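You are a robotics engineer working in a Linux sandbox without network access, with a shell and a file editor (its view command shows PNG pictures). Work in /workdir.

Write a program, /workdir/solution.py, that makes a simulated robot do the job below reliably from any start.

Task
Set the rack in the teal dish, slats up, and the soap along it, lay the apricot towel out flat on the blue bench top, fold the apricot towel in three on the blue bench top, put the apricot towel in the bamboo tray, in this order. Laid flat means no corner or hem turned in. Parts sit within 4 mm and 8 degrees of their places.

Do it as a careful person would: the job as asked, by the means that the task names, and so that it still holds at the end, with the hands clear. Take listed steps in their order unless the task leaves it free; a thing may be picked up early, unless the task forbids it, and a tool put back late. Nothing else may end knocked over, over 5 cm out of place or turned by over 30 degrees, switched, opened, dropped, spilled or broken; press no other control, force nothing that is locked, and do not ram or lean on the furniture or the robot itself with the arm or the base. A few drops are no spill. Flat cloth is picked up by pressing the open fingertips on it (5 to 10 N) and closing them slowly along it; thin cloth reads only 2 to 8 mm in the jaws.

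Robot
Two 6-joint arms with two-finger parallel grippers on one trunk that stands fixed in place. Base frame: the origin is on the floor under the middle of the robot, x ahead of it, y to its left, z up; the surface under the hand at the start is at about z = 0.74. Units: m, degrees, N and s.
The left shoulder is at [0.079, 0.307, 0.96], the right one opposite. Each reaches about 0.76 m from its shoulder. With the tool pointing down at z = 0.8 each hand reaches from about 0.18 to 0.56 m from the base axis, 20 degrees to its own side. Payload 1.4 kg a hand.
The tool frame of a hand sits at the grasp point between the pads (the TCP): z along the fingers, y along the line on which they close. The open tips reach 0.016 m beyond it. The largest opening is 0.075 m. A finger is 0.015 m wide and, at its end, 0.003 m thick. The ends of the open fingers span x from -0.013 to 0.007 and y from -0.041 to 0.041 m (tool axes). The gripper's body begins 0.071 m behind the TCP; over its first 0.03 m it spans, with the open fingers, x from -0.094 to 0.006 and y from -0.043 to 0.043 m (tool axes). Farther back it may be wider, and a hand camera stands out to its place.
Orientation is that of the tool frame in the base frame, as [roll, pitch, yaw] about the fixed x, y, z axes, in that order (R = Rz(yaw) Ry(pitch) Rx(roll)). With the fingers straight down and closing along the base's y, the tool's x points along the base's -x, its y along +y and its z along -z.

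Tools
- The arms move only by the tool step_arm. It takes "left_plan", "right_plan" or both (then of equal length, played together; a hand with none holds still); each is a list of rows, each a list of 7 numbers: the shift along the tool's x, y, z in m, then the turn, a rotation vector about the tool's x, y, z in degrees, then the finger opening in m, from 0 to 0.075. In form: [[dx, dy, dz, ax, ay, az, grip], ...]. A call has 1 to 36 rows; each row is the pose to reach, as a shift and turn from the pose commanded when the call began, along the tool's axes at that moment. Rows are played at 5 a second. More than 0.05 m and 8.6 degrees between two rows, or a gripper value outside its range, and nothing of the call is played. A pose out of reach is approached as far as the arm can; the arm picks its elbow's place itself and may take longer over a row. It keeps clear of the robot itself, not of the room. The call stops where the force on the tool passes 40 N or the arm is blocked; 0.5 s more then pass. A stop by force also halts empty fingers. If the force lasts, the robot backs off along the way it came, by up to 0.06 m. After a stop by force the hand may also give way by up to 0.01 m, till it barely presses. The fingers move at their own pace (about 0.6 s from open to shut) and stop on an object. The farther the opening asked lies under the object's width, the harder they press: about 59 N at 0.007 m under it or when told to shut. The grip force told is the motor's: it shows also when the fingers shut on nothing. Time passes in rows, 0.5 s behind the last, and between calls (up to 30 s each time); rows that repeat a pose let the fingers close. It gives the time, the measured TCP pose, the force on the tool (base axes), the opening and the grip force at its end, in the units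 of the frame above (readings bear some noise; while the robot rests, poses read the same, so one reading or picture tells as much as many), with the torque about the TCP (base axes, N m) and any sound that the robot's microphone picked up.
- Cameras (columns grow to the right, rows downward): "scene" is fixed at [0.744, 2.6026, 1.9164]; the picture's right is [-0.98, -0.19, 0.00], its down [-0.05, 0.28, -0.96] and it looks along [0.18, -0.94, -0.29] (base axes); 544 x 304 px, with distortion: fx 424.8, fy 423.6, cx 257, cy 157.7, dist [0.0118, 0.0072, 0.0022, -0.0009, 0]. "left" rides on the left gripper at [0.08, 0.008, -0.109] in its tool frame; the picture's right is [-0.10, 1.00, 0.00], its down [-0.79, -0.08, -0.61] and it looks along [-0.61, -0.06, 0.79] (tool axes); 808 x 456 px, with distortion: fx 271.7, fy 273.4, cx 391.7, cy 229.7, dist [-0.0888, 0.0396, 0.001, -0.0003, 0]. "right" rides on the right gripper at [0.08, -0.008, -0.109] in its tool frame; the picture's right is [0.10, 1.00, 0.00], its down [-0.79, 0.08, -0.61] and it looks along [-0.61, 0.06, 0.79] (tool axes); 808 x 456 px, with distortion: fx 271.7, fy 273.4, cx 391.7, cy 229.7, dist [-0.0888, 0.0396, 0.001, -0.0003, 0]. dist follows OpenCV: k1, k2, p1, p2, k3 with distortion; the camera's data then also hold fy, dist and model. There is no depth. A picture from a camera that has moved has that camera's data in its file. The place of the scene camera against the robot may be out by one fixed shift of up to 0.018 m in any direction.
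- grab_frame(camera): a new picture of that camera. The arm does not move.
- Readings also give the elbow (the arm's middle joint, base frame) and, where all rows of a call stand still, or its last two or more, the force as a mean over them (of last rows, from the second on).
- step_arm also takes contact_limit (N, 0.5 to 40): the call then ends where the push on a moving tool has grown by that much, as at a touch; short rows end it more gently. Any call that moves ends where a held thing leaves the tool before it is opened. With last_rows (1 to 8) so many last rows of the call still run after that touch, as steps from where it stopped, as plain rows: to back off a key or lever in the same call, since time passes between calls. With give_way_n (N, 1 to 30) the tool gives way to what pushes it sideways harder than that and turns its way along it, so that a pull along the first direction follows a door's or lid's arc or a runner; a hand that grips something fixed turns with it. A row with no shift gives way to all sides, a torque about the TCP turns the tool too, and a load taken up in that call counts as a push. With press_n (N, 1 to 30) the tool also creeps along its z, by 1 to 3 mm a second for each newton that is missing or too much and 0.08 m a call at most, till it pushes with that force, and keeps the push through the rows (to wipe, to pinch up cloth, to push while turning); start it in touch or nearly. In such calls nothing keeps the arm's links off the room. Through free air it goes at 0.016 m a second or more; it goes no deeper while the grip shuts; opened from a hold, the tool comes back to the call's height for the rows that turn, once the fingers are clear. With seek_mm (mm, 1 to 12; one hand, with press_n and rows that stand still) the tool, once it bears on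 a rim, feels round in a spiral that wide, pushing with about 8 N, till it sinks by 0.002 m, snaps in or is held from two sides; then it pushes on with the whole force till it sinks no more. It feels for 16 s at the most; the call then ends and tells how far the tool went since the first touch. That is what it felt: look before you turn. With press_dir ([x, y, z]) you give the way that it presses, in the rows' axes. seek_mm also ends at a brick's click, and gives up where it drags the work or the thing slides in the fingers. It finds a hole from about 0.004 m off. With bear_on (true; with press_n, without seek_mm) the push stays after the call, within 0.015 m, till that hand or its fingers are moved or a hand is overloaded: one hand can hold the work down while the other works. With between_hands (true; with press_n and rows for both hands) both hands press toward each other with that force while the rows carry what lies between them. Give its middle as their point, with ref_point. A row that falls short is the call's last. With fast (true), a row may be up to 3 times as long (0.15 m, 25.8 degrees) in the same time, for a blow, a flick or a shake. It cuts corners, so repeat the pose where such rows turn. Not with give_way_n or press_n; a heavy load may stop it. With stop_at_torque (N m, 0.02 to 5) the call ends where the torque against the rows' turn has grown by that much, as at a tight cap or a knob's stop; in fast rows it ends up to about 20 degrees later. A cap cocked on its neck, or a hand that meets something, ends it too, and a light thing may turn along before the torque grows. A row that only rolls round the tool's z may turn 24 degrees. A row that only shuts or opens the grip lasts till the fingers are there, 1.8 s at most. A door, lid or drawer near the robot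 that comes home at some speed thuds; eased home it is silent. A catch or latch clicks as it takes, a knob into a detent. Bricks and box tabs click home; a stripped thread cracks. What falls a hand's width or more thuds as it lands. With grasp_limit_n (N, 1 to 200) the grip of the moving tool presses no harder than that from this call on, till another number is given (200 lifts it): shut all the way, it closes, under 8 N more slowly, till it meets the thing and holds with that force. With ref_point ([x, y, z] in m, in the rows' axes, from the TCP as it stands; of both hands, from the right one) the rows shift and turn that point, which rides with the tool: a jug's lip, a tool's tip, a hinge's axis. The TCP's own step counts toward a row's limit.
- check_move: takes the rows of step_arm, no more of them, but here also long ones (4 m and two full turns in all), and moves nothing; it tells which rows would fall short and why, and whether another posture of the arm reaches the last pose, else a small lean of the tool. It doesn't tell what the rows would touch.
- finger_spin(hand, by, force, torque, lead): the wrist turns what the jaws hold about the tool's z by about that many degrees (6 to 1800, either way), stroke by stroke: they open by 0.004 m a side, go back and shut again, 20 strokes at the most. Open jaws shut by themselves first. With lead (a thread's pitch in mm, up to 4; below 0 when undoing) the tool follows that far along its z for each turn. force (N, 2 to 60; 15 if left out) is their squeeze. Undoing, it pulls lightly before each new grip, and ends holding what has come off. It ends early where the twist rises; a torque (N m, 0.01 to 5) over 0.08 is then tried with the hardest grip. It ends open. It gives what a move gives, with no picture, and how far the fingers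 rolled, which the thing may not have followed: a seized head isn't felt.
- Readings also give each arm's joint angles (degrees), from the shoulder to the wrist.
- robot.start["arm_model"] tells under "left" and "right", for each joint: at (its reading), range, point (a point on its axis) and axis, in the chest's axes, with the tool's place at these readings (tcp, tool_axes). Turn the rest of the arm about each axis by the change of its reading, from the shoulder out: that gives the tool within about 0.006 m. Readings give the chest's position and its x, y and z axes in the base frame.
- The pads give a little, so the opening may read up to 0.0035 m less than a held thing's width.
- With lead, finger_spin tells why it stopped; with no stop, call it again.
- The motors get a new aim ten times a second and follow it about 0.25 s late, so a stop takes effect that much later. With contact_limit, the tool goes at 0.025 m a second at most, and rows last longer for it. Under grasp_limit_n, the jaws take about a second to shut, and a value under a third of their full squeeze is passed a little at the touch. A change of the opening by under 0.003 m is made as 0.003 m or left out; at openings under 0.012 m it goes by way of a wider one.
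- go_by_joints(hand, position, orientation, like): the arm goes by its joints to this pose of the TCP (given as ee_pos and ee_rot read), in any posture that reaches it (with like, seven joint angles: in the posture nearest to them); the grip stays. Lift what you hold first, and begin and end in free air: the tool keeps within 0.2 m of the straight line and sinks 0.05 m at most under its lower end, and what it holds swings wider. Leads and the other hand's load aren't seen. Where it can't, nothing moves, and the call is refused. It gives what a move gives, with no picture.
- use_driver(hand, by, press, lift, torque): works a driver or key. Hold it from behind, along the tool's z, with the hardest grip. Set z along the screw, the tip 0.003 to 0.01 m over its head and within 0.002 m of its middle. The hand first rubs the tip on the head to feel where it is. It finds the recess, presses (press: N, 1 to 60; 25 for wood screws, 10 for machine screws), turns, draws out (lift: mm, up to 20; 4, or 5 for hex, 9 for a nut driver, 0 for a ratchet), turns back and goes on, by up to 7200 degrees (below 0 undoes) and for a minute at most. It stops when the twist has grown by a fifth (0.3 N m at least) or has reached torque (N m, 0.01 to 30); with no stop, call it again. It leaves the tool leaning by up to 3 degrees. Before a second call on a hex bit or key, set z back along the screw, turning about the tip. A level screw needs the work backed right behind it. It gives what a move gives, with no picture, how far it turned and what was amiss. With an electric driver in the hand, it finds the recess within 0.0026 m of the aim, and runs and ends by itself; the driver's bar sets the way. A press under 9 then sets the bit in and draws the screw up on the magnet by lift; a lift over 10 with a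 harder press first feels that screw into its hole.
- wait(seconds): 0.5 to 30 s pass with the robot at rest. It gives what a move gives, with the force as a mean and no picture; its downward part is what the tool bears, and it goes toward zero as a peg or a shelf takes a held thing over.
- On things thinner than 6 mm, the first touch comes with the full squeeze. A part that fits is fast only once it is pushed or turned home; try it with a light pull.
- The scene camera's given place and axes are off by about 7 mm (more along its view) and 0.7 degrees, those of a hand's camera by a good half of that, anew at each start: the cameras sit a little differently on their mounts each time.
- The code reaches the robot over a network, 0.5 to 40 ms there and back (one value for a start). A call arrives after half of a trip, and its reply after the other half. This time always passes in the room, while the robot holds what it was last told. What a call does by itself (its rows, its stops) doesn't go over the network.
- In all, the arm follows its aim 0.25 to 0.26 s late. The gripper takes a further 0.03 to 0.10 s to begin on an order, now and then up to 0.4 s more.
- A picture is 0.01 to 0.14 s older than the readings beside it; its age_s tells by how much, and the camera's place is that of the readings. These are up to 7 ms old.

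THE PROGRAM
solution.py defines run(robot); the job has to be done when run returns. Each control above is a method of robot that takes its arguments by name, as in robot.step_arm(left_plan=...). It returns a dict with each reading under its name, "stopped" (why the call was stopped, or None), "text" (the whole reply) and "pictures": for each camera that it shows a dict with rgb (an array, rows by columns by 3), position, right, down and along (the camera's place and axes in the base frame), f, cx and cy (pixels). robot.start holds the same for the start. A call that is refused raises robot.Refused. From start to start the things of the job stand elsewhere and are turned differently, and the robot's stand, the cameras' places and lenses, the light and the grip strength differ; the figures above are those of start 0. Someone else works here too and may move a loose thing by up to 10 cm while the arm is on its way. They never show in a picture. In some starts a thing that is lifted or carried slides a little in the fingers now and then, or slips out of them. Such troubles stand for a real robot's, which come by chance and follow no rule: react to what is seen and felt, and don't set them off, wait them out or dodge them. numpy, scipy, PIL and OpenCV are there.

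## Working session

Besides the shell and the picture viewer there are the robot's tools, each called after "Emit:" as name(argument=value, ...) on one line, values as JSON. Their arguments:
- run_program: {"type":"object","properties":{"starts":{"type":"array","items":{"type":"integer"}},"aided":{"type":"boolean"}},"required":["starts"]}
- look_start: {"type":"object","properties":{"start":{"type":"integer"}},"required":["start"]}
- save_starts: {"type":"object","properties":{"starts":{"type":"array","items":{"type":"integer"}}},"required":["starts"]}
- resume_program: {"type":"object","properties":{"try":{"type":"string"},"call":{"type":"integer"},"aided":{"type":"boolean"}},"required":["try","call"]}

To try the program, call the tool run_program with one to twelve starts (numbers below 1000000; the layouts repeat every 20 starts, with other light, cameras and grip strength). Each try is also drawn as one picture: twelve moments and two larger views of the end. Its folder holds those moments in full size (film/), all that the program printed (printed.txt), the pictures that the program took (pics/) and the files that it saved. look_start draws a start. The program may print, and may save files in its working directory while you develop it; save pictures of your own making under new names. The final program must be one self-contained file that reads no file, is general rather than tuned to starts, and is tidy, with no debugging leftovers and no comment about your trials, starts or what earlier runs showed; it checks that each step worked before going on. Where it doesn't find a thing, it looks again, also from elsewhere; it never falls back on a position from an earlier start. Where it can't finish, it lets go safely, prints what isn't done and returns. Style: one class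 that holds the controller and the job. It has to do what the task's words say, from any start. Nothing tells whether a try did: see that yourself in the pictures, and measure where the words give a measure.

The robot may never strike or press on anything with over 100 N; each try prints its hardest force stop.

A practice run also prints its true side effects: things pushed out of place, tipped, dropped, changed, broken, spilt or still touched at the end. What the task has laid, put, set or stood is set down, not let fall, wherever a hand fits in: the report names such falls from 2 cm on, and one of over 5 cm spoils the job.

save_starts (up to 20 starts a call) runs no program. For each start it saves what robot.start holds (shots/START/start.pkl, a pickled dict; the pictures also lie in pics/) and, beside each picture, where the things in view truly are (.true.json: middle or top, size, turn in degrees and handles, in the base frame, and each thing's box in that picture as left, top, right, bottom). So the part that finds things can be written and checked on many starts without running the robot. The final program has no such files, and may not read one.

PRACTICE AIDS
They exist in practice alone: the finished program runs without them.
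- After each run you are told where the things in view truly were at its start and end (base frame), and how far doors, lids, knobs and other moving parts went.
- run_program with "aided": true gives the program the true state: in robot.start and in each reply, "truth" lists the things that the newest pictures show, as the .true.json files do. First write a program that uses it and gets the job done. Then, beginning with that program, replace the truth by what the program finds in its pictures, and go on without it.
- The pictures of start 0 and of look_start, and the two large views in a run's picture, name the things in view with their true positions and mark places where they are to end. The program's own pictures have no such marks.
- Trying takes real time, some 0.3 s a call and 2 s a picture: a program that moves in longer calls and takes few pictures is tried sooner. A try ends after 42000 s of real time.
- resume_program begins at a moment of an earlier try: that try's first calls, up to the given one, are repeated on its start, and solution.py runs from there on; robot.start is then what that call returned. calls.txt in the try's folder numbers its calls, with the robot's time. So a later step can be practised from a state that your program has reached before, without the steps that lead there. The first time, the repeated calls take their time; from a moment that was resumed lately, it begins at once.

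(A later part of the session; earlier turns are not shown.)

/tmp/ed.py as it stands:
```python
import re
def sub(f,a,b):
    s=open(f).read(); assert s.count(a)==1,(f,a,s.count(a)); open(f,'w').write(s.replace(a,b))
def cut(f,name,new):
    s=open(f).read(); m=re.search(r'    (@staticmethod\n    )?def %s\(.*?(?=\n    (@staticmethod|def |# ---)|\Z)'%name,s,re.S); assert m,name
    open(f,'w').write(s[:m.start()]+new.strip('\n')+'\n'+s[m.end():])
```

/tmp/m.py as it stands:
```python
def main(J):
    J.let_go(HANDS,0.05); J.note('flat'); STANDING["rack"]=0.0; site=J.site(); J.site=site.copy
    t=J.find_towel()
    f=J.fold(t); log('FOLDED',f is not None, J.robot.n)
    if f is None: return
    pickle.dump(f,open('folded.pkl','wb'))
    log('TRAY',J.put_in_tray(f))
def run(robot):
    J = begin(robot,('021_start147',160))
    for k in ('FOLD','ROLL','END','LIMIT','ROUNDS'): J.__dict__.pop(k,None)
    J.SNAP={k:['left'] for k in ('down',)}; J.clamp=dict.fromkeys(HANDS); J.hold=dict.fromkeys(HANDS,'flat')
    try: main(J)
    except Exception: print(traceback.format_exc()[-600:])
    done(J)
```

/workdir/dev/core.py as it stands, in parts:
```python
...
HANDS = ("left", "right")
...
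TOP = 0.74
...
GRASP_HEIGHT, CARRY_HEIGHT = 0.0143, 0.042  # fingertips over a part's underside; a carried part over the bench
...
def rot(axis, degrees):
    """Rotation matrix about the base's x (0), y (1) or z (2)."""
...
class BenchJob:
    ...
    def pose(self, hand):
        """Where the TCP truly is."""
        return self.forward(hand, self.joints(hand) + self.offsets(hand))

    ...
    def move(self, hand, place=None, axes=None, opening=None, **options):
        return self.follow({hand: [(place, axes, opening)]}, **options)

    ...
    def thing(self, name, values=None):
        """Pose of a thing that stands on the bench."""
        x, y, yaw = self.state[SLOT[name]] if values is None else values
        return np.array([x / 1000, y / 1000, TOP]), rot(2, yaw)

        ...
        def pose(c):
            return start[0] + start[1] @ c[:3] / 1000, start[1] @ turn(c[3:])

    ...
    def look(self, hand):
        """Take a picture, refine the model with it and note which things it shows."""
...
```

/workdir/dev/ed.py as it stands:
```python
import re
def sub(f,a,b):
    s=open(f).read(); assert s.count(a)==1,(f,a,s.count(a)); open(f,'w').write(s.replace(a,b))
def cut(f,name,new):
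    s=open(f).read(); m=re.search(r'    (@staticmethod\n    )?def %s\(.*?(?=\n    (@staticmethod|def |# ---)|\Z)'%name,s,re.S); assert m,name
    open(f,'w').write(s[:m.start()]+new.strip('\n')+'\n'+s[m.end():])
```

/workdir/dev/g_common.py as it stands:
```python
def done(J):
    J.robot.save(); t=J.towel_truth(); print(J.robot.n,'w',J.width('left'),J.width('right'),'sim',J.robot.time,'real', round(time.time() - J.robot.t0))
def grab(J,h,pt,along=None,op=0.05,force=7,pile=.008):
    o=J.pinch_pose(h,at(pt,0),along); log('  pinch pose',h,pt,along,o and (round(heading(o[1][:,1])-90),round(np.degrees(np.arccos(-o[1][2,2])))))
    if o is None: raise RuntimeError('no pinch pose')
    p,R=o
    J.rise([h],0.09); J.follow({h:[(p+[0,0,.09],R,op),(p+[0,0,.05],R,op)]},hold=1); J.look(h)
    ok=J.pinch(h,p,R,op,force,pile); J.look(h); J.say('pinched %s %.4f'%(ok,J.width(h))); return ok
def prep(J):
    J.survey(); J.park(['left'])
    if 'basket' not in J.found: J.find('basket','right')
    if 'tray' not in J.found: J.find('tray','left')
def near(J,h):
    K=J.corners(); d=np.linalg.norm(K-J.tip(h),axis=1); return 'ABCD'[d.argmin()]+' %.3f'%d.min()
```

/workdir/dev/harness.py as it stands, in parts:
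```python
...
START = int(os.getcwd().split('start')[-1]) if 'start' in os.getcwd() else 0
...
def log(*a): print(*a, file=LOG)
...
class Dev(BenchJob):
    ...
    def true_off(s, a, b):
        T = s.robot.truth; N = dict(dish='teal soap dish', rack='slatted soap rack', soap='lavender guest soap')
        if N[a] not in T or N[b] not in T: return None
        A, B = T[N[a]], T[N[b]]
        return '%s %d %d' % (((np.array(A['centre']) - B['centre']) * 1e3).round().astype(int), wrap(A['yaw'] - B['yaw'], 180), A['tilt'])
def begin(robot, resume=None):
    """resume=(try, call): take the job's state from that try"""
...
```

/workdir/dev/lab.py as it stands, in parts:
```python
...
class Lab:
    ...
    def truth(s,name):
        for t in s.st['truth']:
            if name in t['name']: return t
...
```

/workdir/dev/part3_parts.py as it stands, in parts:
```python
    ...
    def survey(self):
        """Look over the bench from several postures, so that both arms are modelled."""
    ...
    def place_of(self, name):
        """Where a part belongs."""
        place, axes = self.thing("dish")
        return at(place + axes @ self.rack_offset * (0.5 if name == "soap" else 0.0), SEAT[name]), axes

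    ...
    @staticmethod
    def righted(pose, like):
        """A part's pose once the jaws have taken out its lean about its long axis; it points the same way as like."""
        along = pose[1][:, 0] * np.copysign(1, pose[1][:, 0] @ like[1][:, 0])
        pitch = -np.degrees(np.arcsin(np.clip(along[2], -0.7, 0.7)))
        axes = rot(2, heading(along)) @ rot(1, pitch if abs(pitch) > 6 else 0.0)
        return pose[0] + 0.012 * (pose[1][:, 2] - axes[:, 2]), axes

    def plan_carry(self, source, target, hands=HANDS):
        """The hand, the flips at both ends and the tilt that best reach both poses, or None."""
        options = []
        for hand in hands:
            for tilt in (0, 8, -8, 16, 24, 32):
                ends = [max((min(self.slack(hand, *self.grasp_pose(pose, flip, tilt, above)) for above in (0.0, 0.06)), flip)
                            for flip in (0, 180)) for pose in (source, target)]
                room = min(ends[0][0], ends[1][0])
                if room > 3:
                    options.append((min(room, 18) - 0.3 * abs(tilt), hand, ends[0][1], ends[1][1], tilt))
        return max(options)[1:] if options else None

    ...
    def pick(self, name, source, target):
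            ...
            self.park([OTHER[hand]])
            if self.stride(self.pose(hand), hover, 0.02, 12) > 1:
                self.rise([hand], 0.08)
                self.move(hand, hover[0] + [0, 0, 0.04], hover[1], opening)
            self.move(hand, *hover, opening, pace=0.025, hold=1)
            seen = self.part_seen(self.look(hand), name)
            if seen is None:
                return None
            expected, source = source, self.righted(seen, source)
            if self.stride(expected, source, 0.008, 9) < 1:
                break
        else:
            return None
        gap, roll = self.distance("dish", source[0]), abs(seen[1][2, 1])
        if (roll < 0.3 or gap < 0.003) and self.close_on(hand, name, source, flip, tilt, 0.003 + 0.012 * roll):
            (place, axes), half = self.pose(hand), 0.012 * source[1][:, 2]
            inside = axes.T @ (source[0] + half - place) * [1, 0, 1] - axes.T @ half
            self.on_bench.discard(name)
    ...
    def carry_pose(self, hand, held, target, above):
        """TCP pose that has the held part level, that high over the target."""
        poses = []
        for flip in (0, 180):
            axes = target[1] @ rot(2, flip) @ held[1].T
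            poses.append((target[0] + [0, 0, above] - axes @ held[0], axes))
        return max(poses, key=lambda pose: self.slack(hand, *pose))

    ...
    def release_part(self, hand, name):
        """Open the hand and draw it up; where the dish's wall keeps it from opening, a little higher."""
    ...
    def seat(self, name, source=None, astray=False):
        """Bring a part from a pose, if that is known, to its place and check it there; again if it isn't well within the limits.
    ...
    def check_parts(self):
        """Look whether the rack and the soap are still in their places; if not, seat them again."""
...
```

```bash
cd /workdir/dev; export PYTHONPATH=$PYTHONPATH:.; python3 - <<'E'
from ed import *
f='part3_parts.py'
sub(f,'''    def righted(pose, like):
        """A part's pose once the jaws have taken out its lean about its long axis; it points the same way as like."""
        along = pose[1][:, 0] * np.copysign(1, pose[1][:, 0] @ like[1][:, 0])
        pitch = -np.degrees(np.arcsin(np.clip(along[2], -0.7, 0.7)))
''','''    def righted(pose, like, steepest=0.0):
        """A part's pose with no lean to its side, and at most that slope lengthwise; it points the same way as like."""
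        along = pose[1][:, 0] * np.copysign(1, pose[1][:, 0] @ like[1][:, 0])
        pitch = -np.degrees(np.arcsin(np.clip(along[2], -steepest, steepest)))
''')
sub(f,'''            expected, source = source, self.righted(seen, source)
''','''            expected, source = source, self.righted(seen, source, 0.7)
            if not self.plan_carry(source, source):
                source = self.righted(seen, source)
''')
sub(f,'def plan_carry(self, source, target, hands=HANDS):','def plan_carry(self, source, target):')
sub(f,'''        options = []
        for hand in hands:''','''        options = []
        for hand in HANDS:''')
E
cat > /tmp/m1.py <<'E'
DROPS={'rack':[(.03,0,0),(0,.02,0),(0,.036,0),(.02,.015,40),(0,-.012,0),(.06,.01,10),(0,.03,20),(0,0,80)],
       'soap':[(.052,0,0),(0,.027,0),(.01,.036,0),(.03,.024,60),(-.048,.01,20),(0,-.03,10),(0.,.032,80),(.02,-.027,-15)]}
def run(robot):
    J = begin(robot); J.LIMIT=0; done_=set(); k=START%10
    def state(): return J.true_off('rack','dish'),'|',J.true_off('soap','dish'),J.robot.truth['teal soap dish']['centre']
    for name in ('seat','slide_clear','pick'):
        def wrap_(f,name):
            def g(*a):
                r=f(*a); log('  ##',name.upper(),J.robot.n,round(J.robot.time),bool(r),*state()); return r
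            return g
        setattr(Dev,name,wrap_(getattr(Dev,name),name))
    put=Dev.put
    def drop(s,hand,name,held,spot=None):
        if name in done_ or spot: return put(s,hand,name,held,spot)
        done_.add(name); a,b,y=DROPS[name][k]; p,R=s.place_of(name); t=(p+R@[a,b,0],R@rot(2,y))
        s.move(hand,*s.carry_pose(hand,held,t,TOP+CARRY_HEIGHT-p[2]),pace=.025,hold=1); s.release_part(hand,name); s.look(hand); log('  ## DROP',name,DROPS[name][k],*state())
    Dev.put=drop
    try:
        J.survey()
        for name in ("rack", "soap"):
            J.seat(name, J.thing(name) if name in J.found else None)
        J.check_parts()
    except Exception: print(traceback.format_exc()[-600:])
    print(*state(),J.robot.time)
E
cat g_common.py /tmp/m1.py > m.py; ./build.sh m.py
```

```text
(no output)
```

Emit:
run_program(starts=[400,411,402,413,414,405,416,407], aided=true)

```text
start 400: the program ran to its end; ended at 227 s after 256 calls; force stops 0; side effects: none; picture: runs/041_start400/film.png
truly, at the start (base frame, m): teal soap dish middle [0.384, -0.089, 0.748], turned 101.0 degrees; slatted soap rack middle [0.335, -0.215, 0.751], turned -17.0 degrees; lavender guest soap middle [0.389, 0.048, 0.752], turned -44.0 degrees; apricot towel middle [0.417, -0.379, 0.76], its own corners [[0.327, -0.283, 0.769], [0.322, -0.463, 0.747], [0.497, -0.479, 0.782], [0.511, -0.289, 0.747]], 31% lying open; blue bench top top [0.628, 0.07, 0.74], turned -90.0 degrees; guest tray top [0.472, 0.482, 0.745], turned -92.0 degrees; towel basket middle [0.419, -0.38, 0.757], turned -92.0 degrees
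truly, at the end (base frame, m): teal soap dish middle [0.38, -0.089, 0.748], turned 101.0 degrees; slatted soap rack middle [0.379, -0.09, 0.755], turned 102.0 degrees; lavender guest soap middle [0.377, -0.089, 0.778], turned 101.0 degrees; apricot towel middle [0.417, -0.379, 0.76], its own corners [[0.327, -0.283, 0.769], [0.322, -0.463, 0.747], [0.497, -0.479, 0.782], [0.511, -0.289, 0.747]], 31% lying open; blue bench top top [0.628, 0.07, 0.74], turned -90.0 degrees; guest tray top [0.472, 0.482, 0.745], turned -92.0 degrees; towel basket middle [0.419, -0.38, 0.757], turned -92.0 degrees; bamboo tray middle [0.472, 0.482, 0.75], turned -92.0 degrees
[-1 -1  7] 1 0 | [-3  0 30] 0 0 [0.38, -0.089, 0.748] 227.3

start 411: the program ran to its end; ended at 109 s after 85 calls; force stops 0; side effects: guest rack is still touched; picture: runs/041_start411/film.png
truly, at the start (base frame, m): teal soap dish middle [0.431, 0.084, 0.748], turned 41.0 degrees; slatted soap rack middle [0.416, -0.059, 0.751], turned 56.0 degrees; lavender guest soap middle [0.392, 0.199, 0.752], turned 64.0 degrees; apricot towel middle [0.481, -0.249, 0.76], its own corners [[0.397, -0.148, 0.769], [0.382, -0.328, 0.747], [0.556, -0.353, 0.782], [0.58, -0.164, 0.747]], 31% lying open; blue bench top top [0.678, 0.22, 0.74], turned -90.0 degrees; guest tray top [0.532, 0.622, 0.745], turned -89.0 degrees; towel basket middle [0.483, -0.25, 0.757], turned -95.0 degrees
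truly, at the end (base frame, m): teal soap dish middle [0.438, 0.074, 0.748], turned 40.0 degrees; slatted soap rack middle [0.288, 0.396, 0.963], turned 89.0 degrees; lavender guest soap middle [0.392, 0.199, 0.752], turned 64.0 degrees; apricot towel middle [0.481, -0.249, 0.76], its own corners [[0.397, -0.148, 0.769], [0.382, -0.328, 0.747], [0.556, -0.353, 0.782], [0.58, -0.164, 0.747]], 31% lying open; blue bench top top [0.678, 0.22, 0.74], turned -90.0 degrees; guest tray top [0.532, 0.622, 0.745], turned -89.0 degrees; towel basket middle [0.483, -0.25, 0.757], turned -95.0 degrees; bamboo tray middle [0.532, 0.622, 0.75], turned -89.0 degrees
Traceback (most recent call last):
  File "solution.py", line 2050, in run
    J.seat(name, J.thing(name) if name in J.found else None)
    ~~~~~~^^^^^^^^^^^^^^^^^^^^^^^^^^^^^^^^^^^^^^^^^^^^^^^^^^
  File "solution.py", line 2038, in g
    r=f(*a); log('  ##',name.upper(),J.robot.n,round(J.robot.time),bool(r),*state()); return r
  File "solution.py", line 1041, in seat
    raise RuntimeError(f"the {name} is not to be seen")
RuntimeError: the rack is not to be seen

[-150  322  215] 49 173 | [-46 125   4] 24 0 [0.438, 0.074, 0.748] 108.5

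start 402: the program ran to its end; ended at 193 s after 175 calls; force stops 0; side effects: none; picture: runs/041_start402/film.png
truly, at the start (base frame, m): teal soap dish middle [0.275, -0.086, 0.748], turned -85.0 degrees; slatted soap rack middle [0.271, -0.209, 0.751], turned -92.0 degrees; lavender guest soap middle [0.29, 0.054, 0.752], turned 110.0 degrees; apricot towel middle [0.328, -0.382, 0.76], its own corners [[0.225, -0.3, 0.769], [0.247, -0.479, 0.747], [0.423, -0.468, 0.782], [0.408, -0.279, 0.747]], 31% lying open; blue bench top top [0.528, 0.07, 0.74], turned -90.0 degrees; guest tray top [0.37, 0.478, 0.745], turned -85.0 degrees; towel basket middle [0.33, -0.382, 0.757], turned -83.0 degrees
truly, at the end (base frame, m): teal soap dish middle [0.275, -0.086, 0.748], turned -85.0 degrees; slatted soap rack middle [0.274, -0.087, 0.755], turned -85.0 degrees; lavender guest soap middle [0.274, -0.088, 0.778], turned 95.0 degrees; apricot towel middle [0.328, -0.382, 0.76], its own corners [[0.225, -0.3, 0.769], [0.247, -0.479, 0.747], [0.423, -0.468, 0.782], [0.408, -0.279, 0.747]], 31% lying open; blue bench top top [0.528, 0.07, 0.74], turned -90.0 degrees; guest tray top [0.37, 0.478, 0.745], turned -85.0 degrees; bamboo tray middle [0.37, 0.478, 0.75], turned -85.0 degrees; towel basket middle [0.33, -0.382, 0.757], turned -83.0 degrees; flush valve board middle [0.538, 0.07, 0.548], turned -90.0 degrees
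[-1 -1  7] 0 0 | [-1 -2 30] 0 180 [0.275, -0.086, 0.748] 192.9

start 413: the program ran to its end; ended at 137 s after 133 calls; force stops 0; side effects: none; picture: runs/041_start413/film.png
truly, at the start (base frame, m): teal soap dish middle [0.446, 0.017, 0.748], turned -115.0 degrees; slatted soap rack middle [0.422, -0.111, 0.751], turned -101.0 degrees; lavender guest soap middle [0.403, 0.165, 0.752], turned 28.0 degrees; apricot towel middle [0.517, -0.284, 0.76], its own corners [[0.433, -0.182, 0.769], [0.418, -0.362, 0.747], [0.592, -0.387, 0.782], [0.616, -0.199, 0.747]], 32% lying open; blue bench top top [0.678, 0.17, 0.74], turned -90.0 degrees; guest tray top [0.511, 0.501, 0.745], turned -89.0 degrees; towel basket middle [0.519, -0.284, 0.757], turned -95.0 degrees
truly, at the end (base frame, m): teal soap dish middle [0.446, 0.017, 0.748], turned -115.0 degrees; slatted soap rack middle [0.447, 0.016, 0.755], turned -117.0 degrees; lavender guest soap middle [0.446, 0.017, 0.778], turned -115.0 degrees; apricot towel middle [0.517, -0.284, 0.76], its own corners [[0.433, -0.182, 0.769], [0.418, -0.362, 0.747], [0.592, -0.387, 0.782], [0.616, -0.199, 0.747]], 32% lying open; blue bench top top [0.678, 0.17, 0.74], turned -90.0 degrees; guest tray top [0.511, 0.501, 0.745], turned -89.0 degrees; towel basket middle [0.519, -0.284, 0.757], turned -95.0 degrees; flush valve board middle [0.688, 0.17, 0.548], turned -90.0 degrees
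[ 1 -1  7] -2 0 | [ 0  0 30] 0 0 [0.446, 0.017, 0.748] 137.1

start 414: the program ran to its end; ended at 346 s after 307 calls; force stops 0; side effects: none; picture: runs/041_start414/film.png
truly, at the start (base frame, m): teal soap dish middle [0.28, -0.088, 0.748], turned 174.0 degrees; slatted soap rack middle [0.262, -0.233, 0.751], turned -97.0 degrees; lavender guest soap middle [0.215, 0.04, 0.752], turned 75.0 degrees; apricot towel middle [0.415, -0.284, 0.76], its own corners [[0.314, -0.2, 0.769], [0.332, -0.379, 0.747], [0.508, -0.372, 0.782], [0.497, -0.183, 0.747]], 31% lying open; blue bench top top [0.528, 0.07, 0.74], turned -90.0 degrees; guest tray top [0.379, 0.476, 0.745], turned -95.0 degrees; towel basket middle [0.417, -0.284, 0.757], turned -84.0 degrees
truly, at the end (base frame, m): teal soap dish middle [0.297, -0.078, 0.748], turned 168.0 degrees; slatted soap rack middle [0.304, -0.082, 0.755], turned 168.0 degrees; lavender guest soap middle [0.235, -0.041, 0.765], turned -13.0 degrees; apricot towel middle [0.415, -0.284, 0.76], its own corners [[0.314, -0.2, 0.769], [0.332, -0.379, 0.747], [0.508, -0.372, 0.782], [0.497, -0.183, 0.747]], 31% lying open; blue bench top top [0.528, 0.07, 0.74], turned -90.0 degrees; guest tray top [0.379, 0.476, 0.745], turned -95.0 degrees; towel basket middle [0.417, -0.284, 0.757], turned -84.0 degrees; bamboo tray middle [0.379, 0.476, 0.75], turned -95.0 degrees; small red t-shirt middle [0.725, 0.536, 0.774], its own corners (two of the hem, then the upper outer ends) [[0.736, 0.504, 0.752], [0.743, 0.53, 0.745], [0.811, 0.594, 0.745], [0.625, 0.509, 0.746]], the middle of its top edge [0.708, 0.58, 0.746], 21% lying open; dry washing basket middle [0.723, 0.535, 0.765], turned -90.0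 degrees
Traceback (most recent call last):
  File "solution.py", line 2050, in run
    J.seat(name, J.thing(name) if name in J.found else None)
    ~~~~~~^^^^^^^^^^^^^^^^^^^^^^^^^^^^^^^^^^^^^^^^^^^^^^^^^^
  File "solution.py", line 2038, in g
    r=f(*a); log('  ##',name.upper(),J.robot.n,round(J.robot.time),bool(r),*state()); return r
  File "solution.py", line 1041, in seat
    raise RuntimeError(f"the {name} is not to be seen")
RuntimeError: the soap is not to be seen

[ 7 -4  7] 0 0 | [-62  37  17] -1 24 [0.297, -0.078, 0.748] 345.6

start 405: the program ran to its end; ended at 200 s after 217 calls; force stops 0; side effects: none; picture: runs/041_start405/film.png
truly, at the start (base frame, m): teal soap dish middle [0.446, 0.018, 0.748], turned -78.0 degrees; slatted soap rack middle [0.386, -0.11, 0.751], turned -95.0 degrees; lavender guest soap middle [0.418, 0.133, 0.752], turned -7.0 degrees; apricot towel middle [0.573, -0.253, 0.76], its own corners [[0.508, -0.139, 0.769], [0.462, -0.313, 0.747], [0.629, -0.368, 0.782], [0.685, -0.187, 0.747]], 31% lying open; blue bench top top [0.678, 0.17, 0.74], turned -90.0 degrees; guest tray top [0.529, 0.512, 0.745], turned -97.0 degrees; towel basket middle [0.575, -0.254, 0.757], turned -105.0 degrees; bamboo tray middle [0.529, 0.512, 0.75], turned -97.0 degrees
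truly, at the end (base frame, m): teal soap dish middle [0.445, 0.018, 0.748], turned -78.0 degrees; slatted soap rack middle [0.445, 0.016, 0.755], turned -77.0 degrees; lavender guest soap middle [0.444, 0.018, 0.778], turned -78.0 degrees; apricot towel middle [0.573, -0.253, 0.76], its own corners [[0.508, -0.139, 0.769], [0.462, -0.313, 0.747], [0.629, -0.368, 0.782], [0.685, -0.187, 0.747]], 31% lying open; blue bench top top [0.678, 0.17, 0.74], turned -90.0 degrees; guest tray top [0.529, 0.512, 0.745], turned -97.0 degrees; towel basket middle [0.575, -0.254, 0.757], turned -105.0 degrees
[ 0 -2  7] 1 0 | [-1  0 30] 0 180 [0.445, 0.018, 0.748] 199.8

start 416: the program ran to its end; ended at 113 s after 112 calls; force stops 0; side effects: none; picture: runs/041_start416/film.png
truly, at the start (base frame, m): teal soap dish middle [0.425, 0.071, 0.748], turned -166.0 degrees; slatted soap rack middle [0.421, -0.135, 0.751], turned 114.0 degrees; lavender guest soap middle [0.422, 0.184, 0.752], turned -92.0 degrees; apricot towel middle [0.594, -0.265, 0.76], its own corners [[0.485, -0.192, 0.769], [0.522, -0.369, 0.747], [0.696, -0.343, 0.782], [0.665, -0.156, 0.747]], 31% lying open; blue bench top top [0.678, 0.17, 0.74], turned -90.0 degrees; guest tray top [0.515, 0.531, 0.745], turned -93.0 degrees; bamboo tray middle [0.515, 0.531, 0.75], turned -93.0 degrees; towel basket middle [0.596, -0.265, 0.757], turned -78.0 degrees
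truly, at the end (base frame, m): teal soap dish middle [0.425, 0.071, 0.748], turned -166.0 degrees; slatted soap rack middle [0.425, 0.069, 0.755], turned -167.0 degrees; lavender guest soap middle [0.426, 0.073, 0.778], turned 15.0 degrees; apricot towel middle [0.594, -0.265, 0.76], its own corners [[0.485, -0.192, 0.769], [0.522, -0.369, 0.747], [0.696, -0.343, 0.782], [0.665, -0.156, 0.747]], 31% lying open; blue bench top top [0.678, 0.17, 0.74], turned -90.0 degrees; guest tray top [0.515, 0.531, 0.745], turned -93.0 degrees; towel basket middle [0.596, -0.265, 0.757], turned -78.0 degrees
[ 0 -2  7] -1 0 | [ 1  2 30] 1 0 [0.425, 0.071, 0.748] 113.2

start 407: the program ran to its end; ended at 224 s after 182 calls; force stops 0; side effects: none; picture: runs/041_start407/film.png
truly, at the start (base frame, m): teal soap dish middle [0.423, -0.034, 0.748], turned -88.0 degrees; slatted soap rack middle [0.422, -0.153, 0.751], turned 151.0 degrees; lavender guest soap middle [0.438, 0.134, 0.752], turned 132.0 degrees; apricot towel middle [0.521, -0.329, 0.76], its own corners [[0.439, -0.226, 0.769], [0.42, -0.405, 0.747], [0.593, -0.435, 0.782], [0.622, -0.247, 0.747]], 31% lying open; blue bench top top [0.678, 0.12, 0.74], turned -90.0 degrees; guest tray top [0.542, 0.451, 0.745], turned -90.0 degrees; towel basket middle [0.523, -0.33, 0.757], turned -96.0 degrees
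truly, at the end (base frame, m): teal soap dish middle [0.423, -0.034, 0.748], turned -88.0 degrees; slatted soap rack middle [0.425, -0.035, 0.755], turned -87.0 degrees; lavender guest soap middle [0.369, -0.036, 0.76], turned 95.0 degrees; apricot towel middle [0.521, -0.329, 0.76], its own corners [[0.439, -0.226, 0.769], [0.42, -0.405, 0.747], [0.593, -0.435, 0.782], [0.622, -0.247, 0.747]], 31% lying open; blue bench top top [0.678, 0.12, 0.74], turned -90.0 degrees; guest tray top [0.542, 0.451, 0.745], turned -90.0 degrees; towel basket middle [0.523, -0.33, 0.757], turned -96.0 degrees; bamboo tray middle [0.542, 0.451, 0.75], turned -90.0 degrees
Traceback (most recent call last):
  File "solution.py", line 2050, in run
    J.seat(name, J.thing(name) if name in J.found else None)
    ~~~~~~^^^^^^^^^^^^^^^^^^^^^^^^^^^^^^^^^^^^^^^^^^^^^^^^^^
  File "solution.py", line 2038, in g
    r=f(*a); log('  ##',name.upper(),J.robot.n,round(J.robot.time),bool(r),*state()); return r
  File "solution.py", line 1058, in seat
    raise RuntimeError(f"the {name} would not sit in its place")
RuntimeError: the soap would not sit in its place

[ 2 -1  7] 1 0 | [-54  -2  12] 3 24 [0.423, -0.034, 0.748] 223.2
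```

```bash
cd /workdir/runs; for d in 041*; do echo == $d; grep "##\|held thing left" $d/log.txt | cut -c5-130; done
```

```text
== 041_start400
 PICK 20 20 True [ -49 -126   44] 62 0 | [  5 137   4] 35 0 [0.384, -0.089, 0.748]
 DROP rack (0.03, 0, 0) [  6 -29   7] -1 0 | [  5 137   4] 35 0 [0.384, -0.089, 0.748]
 PICK 35 38 True [  5 -30  45] 0 0 | [  5 137   4] 35 0 [0.384, -0.089, 0.748]
 SEAT 53 50 False [-2  0  7] 0 0 | [  5 137   4] 35 0 [0.384, -0.089, 0.748]
 PICK 64 65 True [-2  0  7] 0 0 | [  3 135  45] 35 0 [0.384, -0.089, 0.748]
 DROP soap (0.052, 0, 0) [-2  7  7] -1 0 | [ 23 -74  13] 0 16 [0.384, -0.089, 0.748]
 PICK 86 89 True [-2  7  7] -1 0 | [ 21 -75  62] 0 16 [0.384, -0.089, 0.748]
 PICK 114 111 True [-2  7  7] -1 0 | [-2  2 44] 1 1 [0.384, -0.089, 0.748]
 PICK 188 168 True [-1  7 46] -1 0 | [ 18 135   4] 78 0 [0.383, -0.089, 0.748]
 PICK 216 190 True [ 0  0 45] 0 0 | [ 21 135   4] 78 0 [0.38, -0.089, 0.748]
 SEAT 228 199 False [-1 -1  7] 1 0 | [ 21 135   4] 78 0 [0.38, -0.089, 0.748]
 PICK 240 214 True [-1 -1  7] 1 0 | [ 20 133  39] 78 1 [0.38, -0.089, 0.748]
 SEAT 254 226 False [-1 -1  7] 1 0 | [-3  0 30] 0 0 [0.38, -0.089, 0.748]
== 041_start402
 PICK 21 23 True [  -3 -123   45] -7 1 | [ 15 140   4] 15 0 [0.275, -0.086, 0.748]
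 DROP rack (0, 0.036, 0) [55 -5 11] -1 21 | [ 15 140   4] 15 0 [0.275, -0.086, 0.748]
 PICK 31 32 False [55 -5 11] -1 21 | [ 15 140   4] 15 0 [0.275, -0.086, 0.748]
 SLIDE_CLEAR 46 54 False [57 -6 11] 0 20 | [ 15 140   4] 15 0 [0.275, -0.086, 0.748]
 PICK 46 54 False [57 -6 11] 0 20 | [ 15 140   4] 15 0 [0.275, -0.086, 0.748]
 SLIDE_CLEAR 59 73 False [58 -6 11] 0 20 | [ 15 140   4] 15 0 [0.275, -0.086, 0.748]
 PICK 59 73 False [58 -6 11] 0 20 | [ 15 140   4] 15 0 [0.275, -0.086, 0.748]
 SLIDE_CLEAR 72 91 False [59 -6 11] 0 19 | [ 15 140   4] 15 0 [0.275, -0.086, 0.748]
 PICK 72 91 False [59 -6 11] 0 19 | [ 15 140   4] 15 0 [0.275, -0.086, 0.748]
 SLIDE_CLEAR 94 121 False [111  -5   3] 1 0 | [ 15 140   4] 15 0 [0.275, -0.086, 0.748]
 PICK 94 121 False [111  -5   3] 1 0 | [ 15 140   4] 15 0 [0.275, -0.086, 0.748]
 PICK 111 138 True [114  -3  47] 1 0 | [ 15 140   4] 15 0 [0.275, -0.086, 0.748]
 SEAT 136 156 False [ 0 -1  7] -1 0 | [ 15 140   4] 15 0 [0.275, -0.086, 0.748]
 PICK 148 168 True [ 0 -1  7] -1 0 | [ 17 142  44] 15 0 [0.275, -0.086, 0.748]
 DROP soap (0.01, 0.036, 0) [-1 -1  7] 0 0 | [93  6  4] -8 180 [0.275, -0.086, 0.748]
 PICK 161 183 True [-1 -1  7] 0 0 | [92  6 41] -8 180 [0.275, -0.086, 0.748]
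 SEAT 173 192 False [-1 -1  7] 0 0 | [-1 -2 30] 0 180 [0.275, -0.086, 0.748]
== 041_start405
 PICK 25 26 True [ -58 -128   47] -18 0 | [-28 115   4] 71 0 [0.446, 0.018, 0.748]
 DROP rack (0.06, 0.01, 10) [ 21 -63   6] 10 4 | [-28 115   4] 71 0 [0.446, 0.018, 0.748]
 PICK 41 43 True [ 20 -64  41] 10 4 | [-28 115   4] 71 0 [0.446, 0.018, 0.748]
 SEAT 66 61 False [-1  2  7] 0 0 | [-28 115   4] 71 0 [0.446, 0.018, 0.748]
 PICK 76 76 True [-1  2  7] 0 0 | [-29 116  42] 71 0 [0.446, 0.018, 0.748]
 DROP soap (0, -0.03, 10) [1 2 7] -1 0 | [-107  -23    4] -1 180 [0.446, 0.018, 0.748]
 PICK 91 92 True [1 2 7] -1 0 | [-107  -23   43] -1 180 [0.446, 0.018, 0.748]
 PICK 125 118 True [0 2 7] -1 0 | [ 0 -3 42] 0 180 [0.446, 0.018, 0.748]
 PICK 160 154 True [-1  3 34] -1 1 | [-45 130   4] 77 180 [0.446, 0.018, 0.748]
 SEAT 188 173 False [ 0 -2  7] 1 0 | [-44 130   4] 77 180 [0.445, 0.018, 0.748]
 PICK 197 184 True [ 0 -2  7] 1 0 | [-45 130  44] 77 180 [0.445, 0.018, 0.748]
 SEAT 214 198 False [ 0 -2  7] 1 0 | [-1  0 30] 0 180 [0.445, 0.018, 0.748]
== 041_start407
 PICK 21 20 True [   2 -119   45] 59 0 | [ 15 168   4] 40 0 [0.423, -0.034, 0.748]
 DROP rack (0, 0, 80) [-1  0 19] 86 0 | [ 15 168   4] 40 0 [0.423, -0.034, 0.748]
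 PICK 37 37 True [-1  1 43] 86 0 | [ 15 168   4] 40 0 [0.423, -0.034, 0.748]
 SEAT 59 55 False [-1  0  7] 2 0 | [ 15 168   4] 40 0 [0.423, -0.034, 0.748]
2.7 set_grip<close_on<pick<g 6 L[0.452 0.143 0.018] w0.0213 F[-0.5, -0.4, 0.5] stopped in row 6 (left hand): the held thing le
 PICK 74 75 False [-1  0  7] 2 0 | [ 24 175   4] 39 0 [0.423, -0.034, 0.748]
 PICK 90 91 True [-1  0  7] 2 0 | [ 27 179  44] 40 0 [0.423, -0.034, 0.748]
 DROP soap (0.02, -0.027, -15) [ 2 -1  7] 1 0 | [-54  -2  12] 3 24 [0.423, -0.034, 0.748]
 PICK 100 106 False [ 2 -1  7] 1 0 | [-54  -2  12] 3 24 [0.423, -0.034, 0.748]
 PICK 109 119 False [ 2 -1  7] 1 0 | [-54  -2  12] 3 24 [0.423, -0.034, 0.748]
 PICK 118 132 False [ 2 -1  7] 1 0 | [-54  -2  12] 3 24 [0.423, -0.034, 0.748]
 PICK 127 145 False [ 2 -1  7] 1 0 | [-54  -2  12] 3 24 [0.423, -0.034, 0.748]
 PICK 136 158 False [ 2 -1  7] 1 0 | [-54  -2  12] 3 24 [0.423, -0.034, 0.748]
 PICK 145 171 False [ 2 -1  7] 1 0 | [-54  -2  12] 3 24 [0.423, -0.034, 0.748]
 PICK 154 184 False [ 2 -1  7] 1 0 | [-54  -2  12] 3 24 [0.423, -0.034, 0.748]
 PICK 163 197 False [ 2 -1  7] 1 0 | [-54  -2  12] 3 24 [0.423, -0.034, 0.748]
 PICK 172 210 False [ 2 -1  7] 1 0 | [-54  -2  12] 3 24 [0.423, -0.034, 0.748]
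 PICK 181 223 False [ 2 -1  7] 1 0 | [-54  -2  12] 3 24 [0.423, -0.034, 0.748]
== 041_start411
 PICK 25 25 True [ -13 -144   42] 16 0 | [-39 115   4] 23 0 [0.431, 0.084, 0.748]
 DROP rack (0, 0.02, 0) [ 31 -33   7] 0 171 | [-39 115   4] 23 0 [0.431, 0.084, 0.748]
 SLIDE_CLEAR 48 56 False [ 39 -40  49] 0 173 | [-46 125   4] 24 0 [0.438, 0.074, 0.748]
 PICK 48 56 False [ 39 -40  49] 0 173 | [-46 125   4] 24 0 [0.438, 0.074, 0.748]
== 041_start413
 PICK 25 26 True [ -24 -127   45] 14 0 | [-43 148   4] -37 0 [0.446, 0.017, 0.748]
 DROP rack (0.02, 0.015, 40) [-10  28   7] 49 0 | [-43 148   4] -37 0 [0.446, 0.017, 0.748]
 PICK 39 46 True [-12  27  44] 49 0 | [-43 148   4] -37 0 [0.446, 0.017, 0.748]
 PICK 61 65 True [ 0 -1 38] 0 1 | [-43 148   4] -37 0 [0.446, 0.017, 0.748]
 SEAT 80 78 False [ 0 -1  7] 0 0 | [-43 148   4] -37 0 [0.446, 0.017, 0.748]
 PICK 94 95 True [ 0 -1  7] 0 0 | [-42 149  44] -37 0 [0.446, 0.017, 0.748]
 DROP soap (0.03, 0.024, 60) [ 0 -2  7] -1 0 | [-37  60  17] 78 23 [0.446, 0.017, 0.748]
 PICK 113 117 True [ 1 -1  7] -2 0 | [-37  61  59] 79 22 [0.446, 0.017, 0.748]
 SEAT 131 132 False [ 1 -1  7] -2 0 | [ 0  0 30] 0 0 [0.446, 0.017, 0.748]
== 041_start414
 PICK 23 24 True [ -15 -145   44] 89 0 | [-65 128   4] 81 0 [0.28, -0.088, 0.748]
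 DROP rack (0, -0.012, 0) [-5 -5 14] 0 15 | [-65 128   4] 81 0 [0.28, -0.088, 0.748]
 PICK 38 42 True [-5 -7 46] 0 16 | [-65 128   4] 81 0 [0.28, -0.088, 0.748]
 PICK 59 60 True [ 0 -3 43] -3 14 | [-65 128   4] 81 0 [0.28, -0.088, 0.748]
 PICK 88 85 False [2 2 7] -1 0 | [-66 126   4] 82 0 [0.281, -0.086, 0.748]
 PICK 103 99 True [ 3  3 46] -1 0 | [-66 126   4] 82 0 [0.281, -0.086, 0.748]
 SEAT 116 108 False [2 0 7] 0 0 | [-66 126   4] 82 0 [0.281, -0.086, 0.748]
 SLIDE_CLEAR 128 124 False [2 0 7] 0 0 | [-29 123   4] 81 0 [0.281, -0.086, 0.748]
 PICK 128 124 False [2 0 7] 0 0 | [-29 123   4] 81 0 [0.281, -0.086, 0.748]
 PICK 146 147 True [2 0 7] 0 0 | [-27 124  45] 81 0 [0.281, -0.086, 0.748]
 DROP soap (-0.048, 0.01, 20) [ 6 -4  7] 0 0 | [-63  25  18] -10 26 [0.281, -0.086, 0.748]
 SLIDE_CLEAR 167 174 False [ 7 -4  7] 0 0 | [-62  37  17] -1 24 [0.297, -0.078, 0.748]
 PICK 167 174 False [ 7 -4  7] 0 0 | [-62  37  17] -1 24 [0.297, -0.078, 0.748]
 PICK 178 182 False [ 7 -4  7] 0 0 | [-62  37  17] -1 24 [0.297, -0.078, 0.748]
 PICK 213 228 False [ 7 -4  7] 0 0 | [-62  37  17] -1 24 [0.297, -0.078, 0.748]
 PICK 224 237 False [ 7 -4  7] 0 0 | [-62  37  17] -1 24 [0.297, -0.078, 0.748]
 PICK 235 246 False [ 7 -4  7] 0 0 | [-62  37  17] -1 24 [0.297, -0.078, 0.748]
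 PICK 270 292 False [ 7 -4  7] 0 0 | [-62  37  17] -1 24 [0.297, -0.078, 0.748]
== 041_start416
 PICK 25 25 True [  -2 -205   45] -80 0 | [ -3 113   4] 74 0 [0.425, 0.071, 0.748]
 DROP rack (0, 0.03, 20) [-7 23 18] 24 17 | [ -3 113   4] 74 0 [0.425, 0.071, 0.748]
 PICK 43 49 True [-8 26 42] 24 4 | [ -3 113   4] 74 0 [0.425, 0.071, 0.748]
 SEAT 60 62 False [0 2 7] 0 0 | [ -3 113   4] 74 0 [0.425, 0.071, 0.748]
 PICK 72 77 True [0 2 7] 0 0 | [ -3 113  44] 74 0 [0.425, 0.071, 0.748]
 DROP soap (0.0, 0.032, 80) [ 1 -1  7] -2 0 | [ 2 50 19] 88 27 [0.425, 0.071, 0.748]
 PICK 91 96 True [ 0 -2  7] -1 0 | [-1 50 60] 89 27 [0.425, 0.071, 0.748]
 SEAT 109 111 False [ 0 -2  7] -1 0 | [ 1  2 30] 1 0 [0.425, 0.071, 0.748]
```

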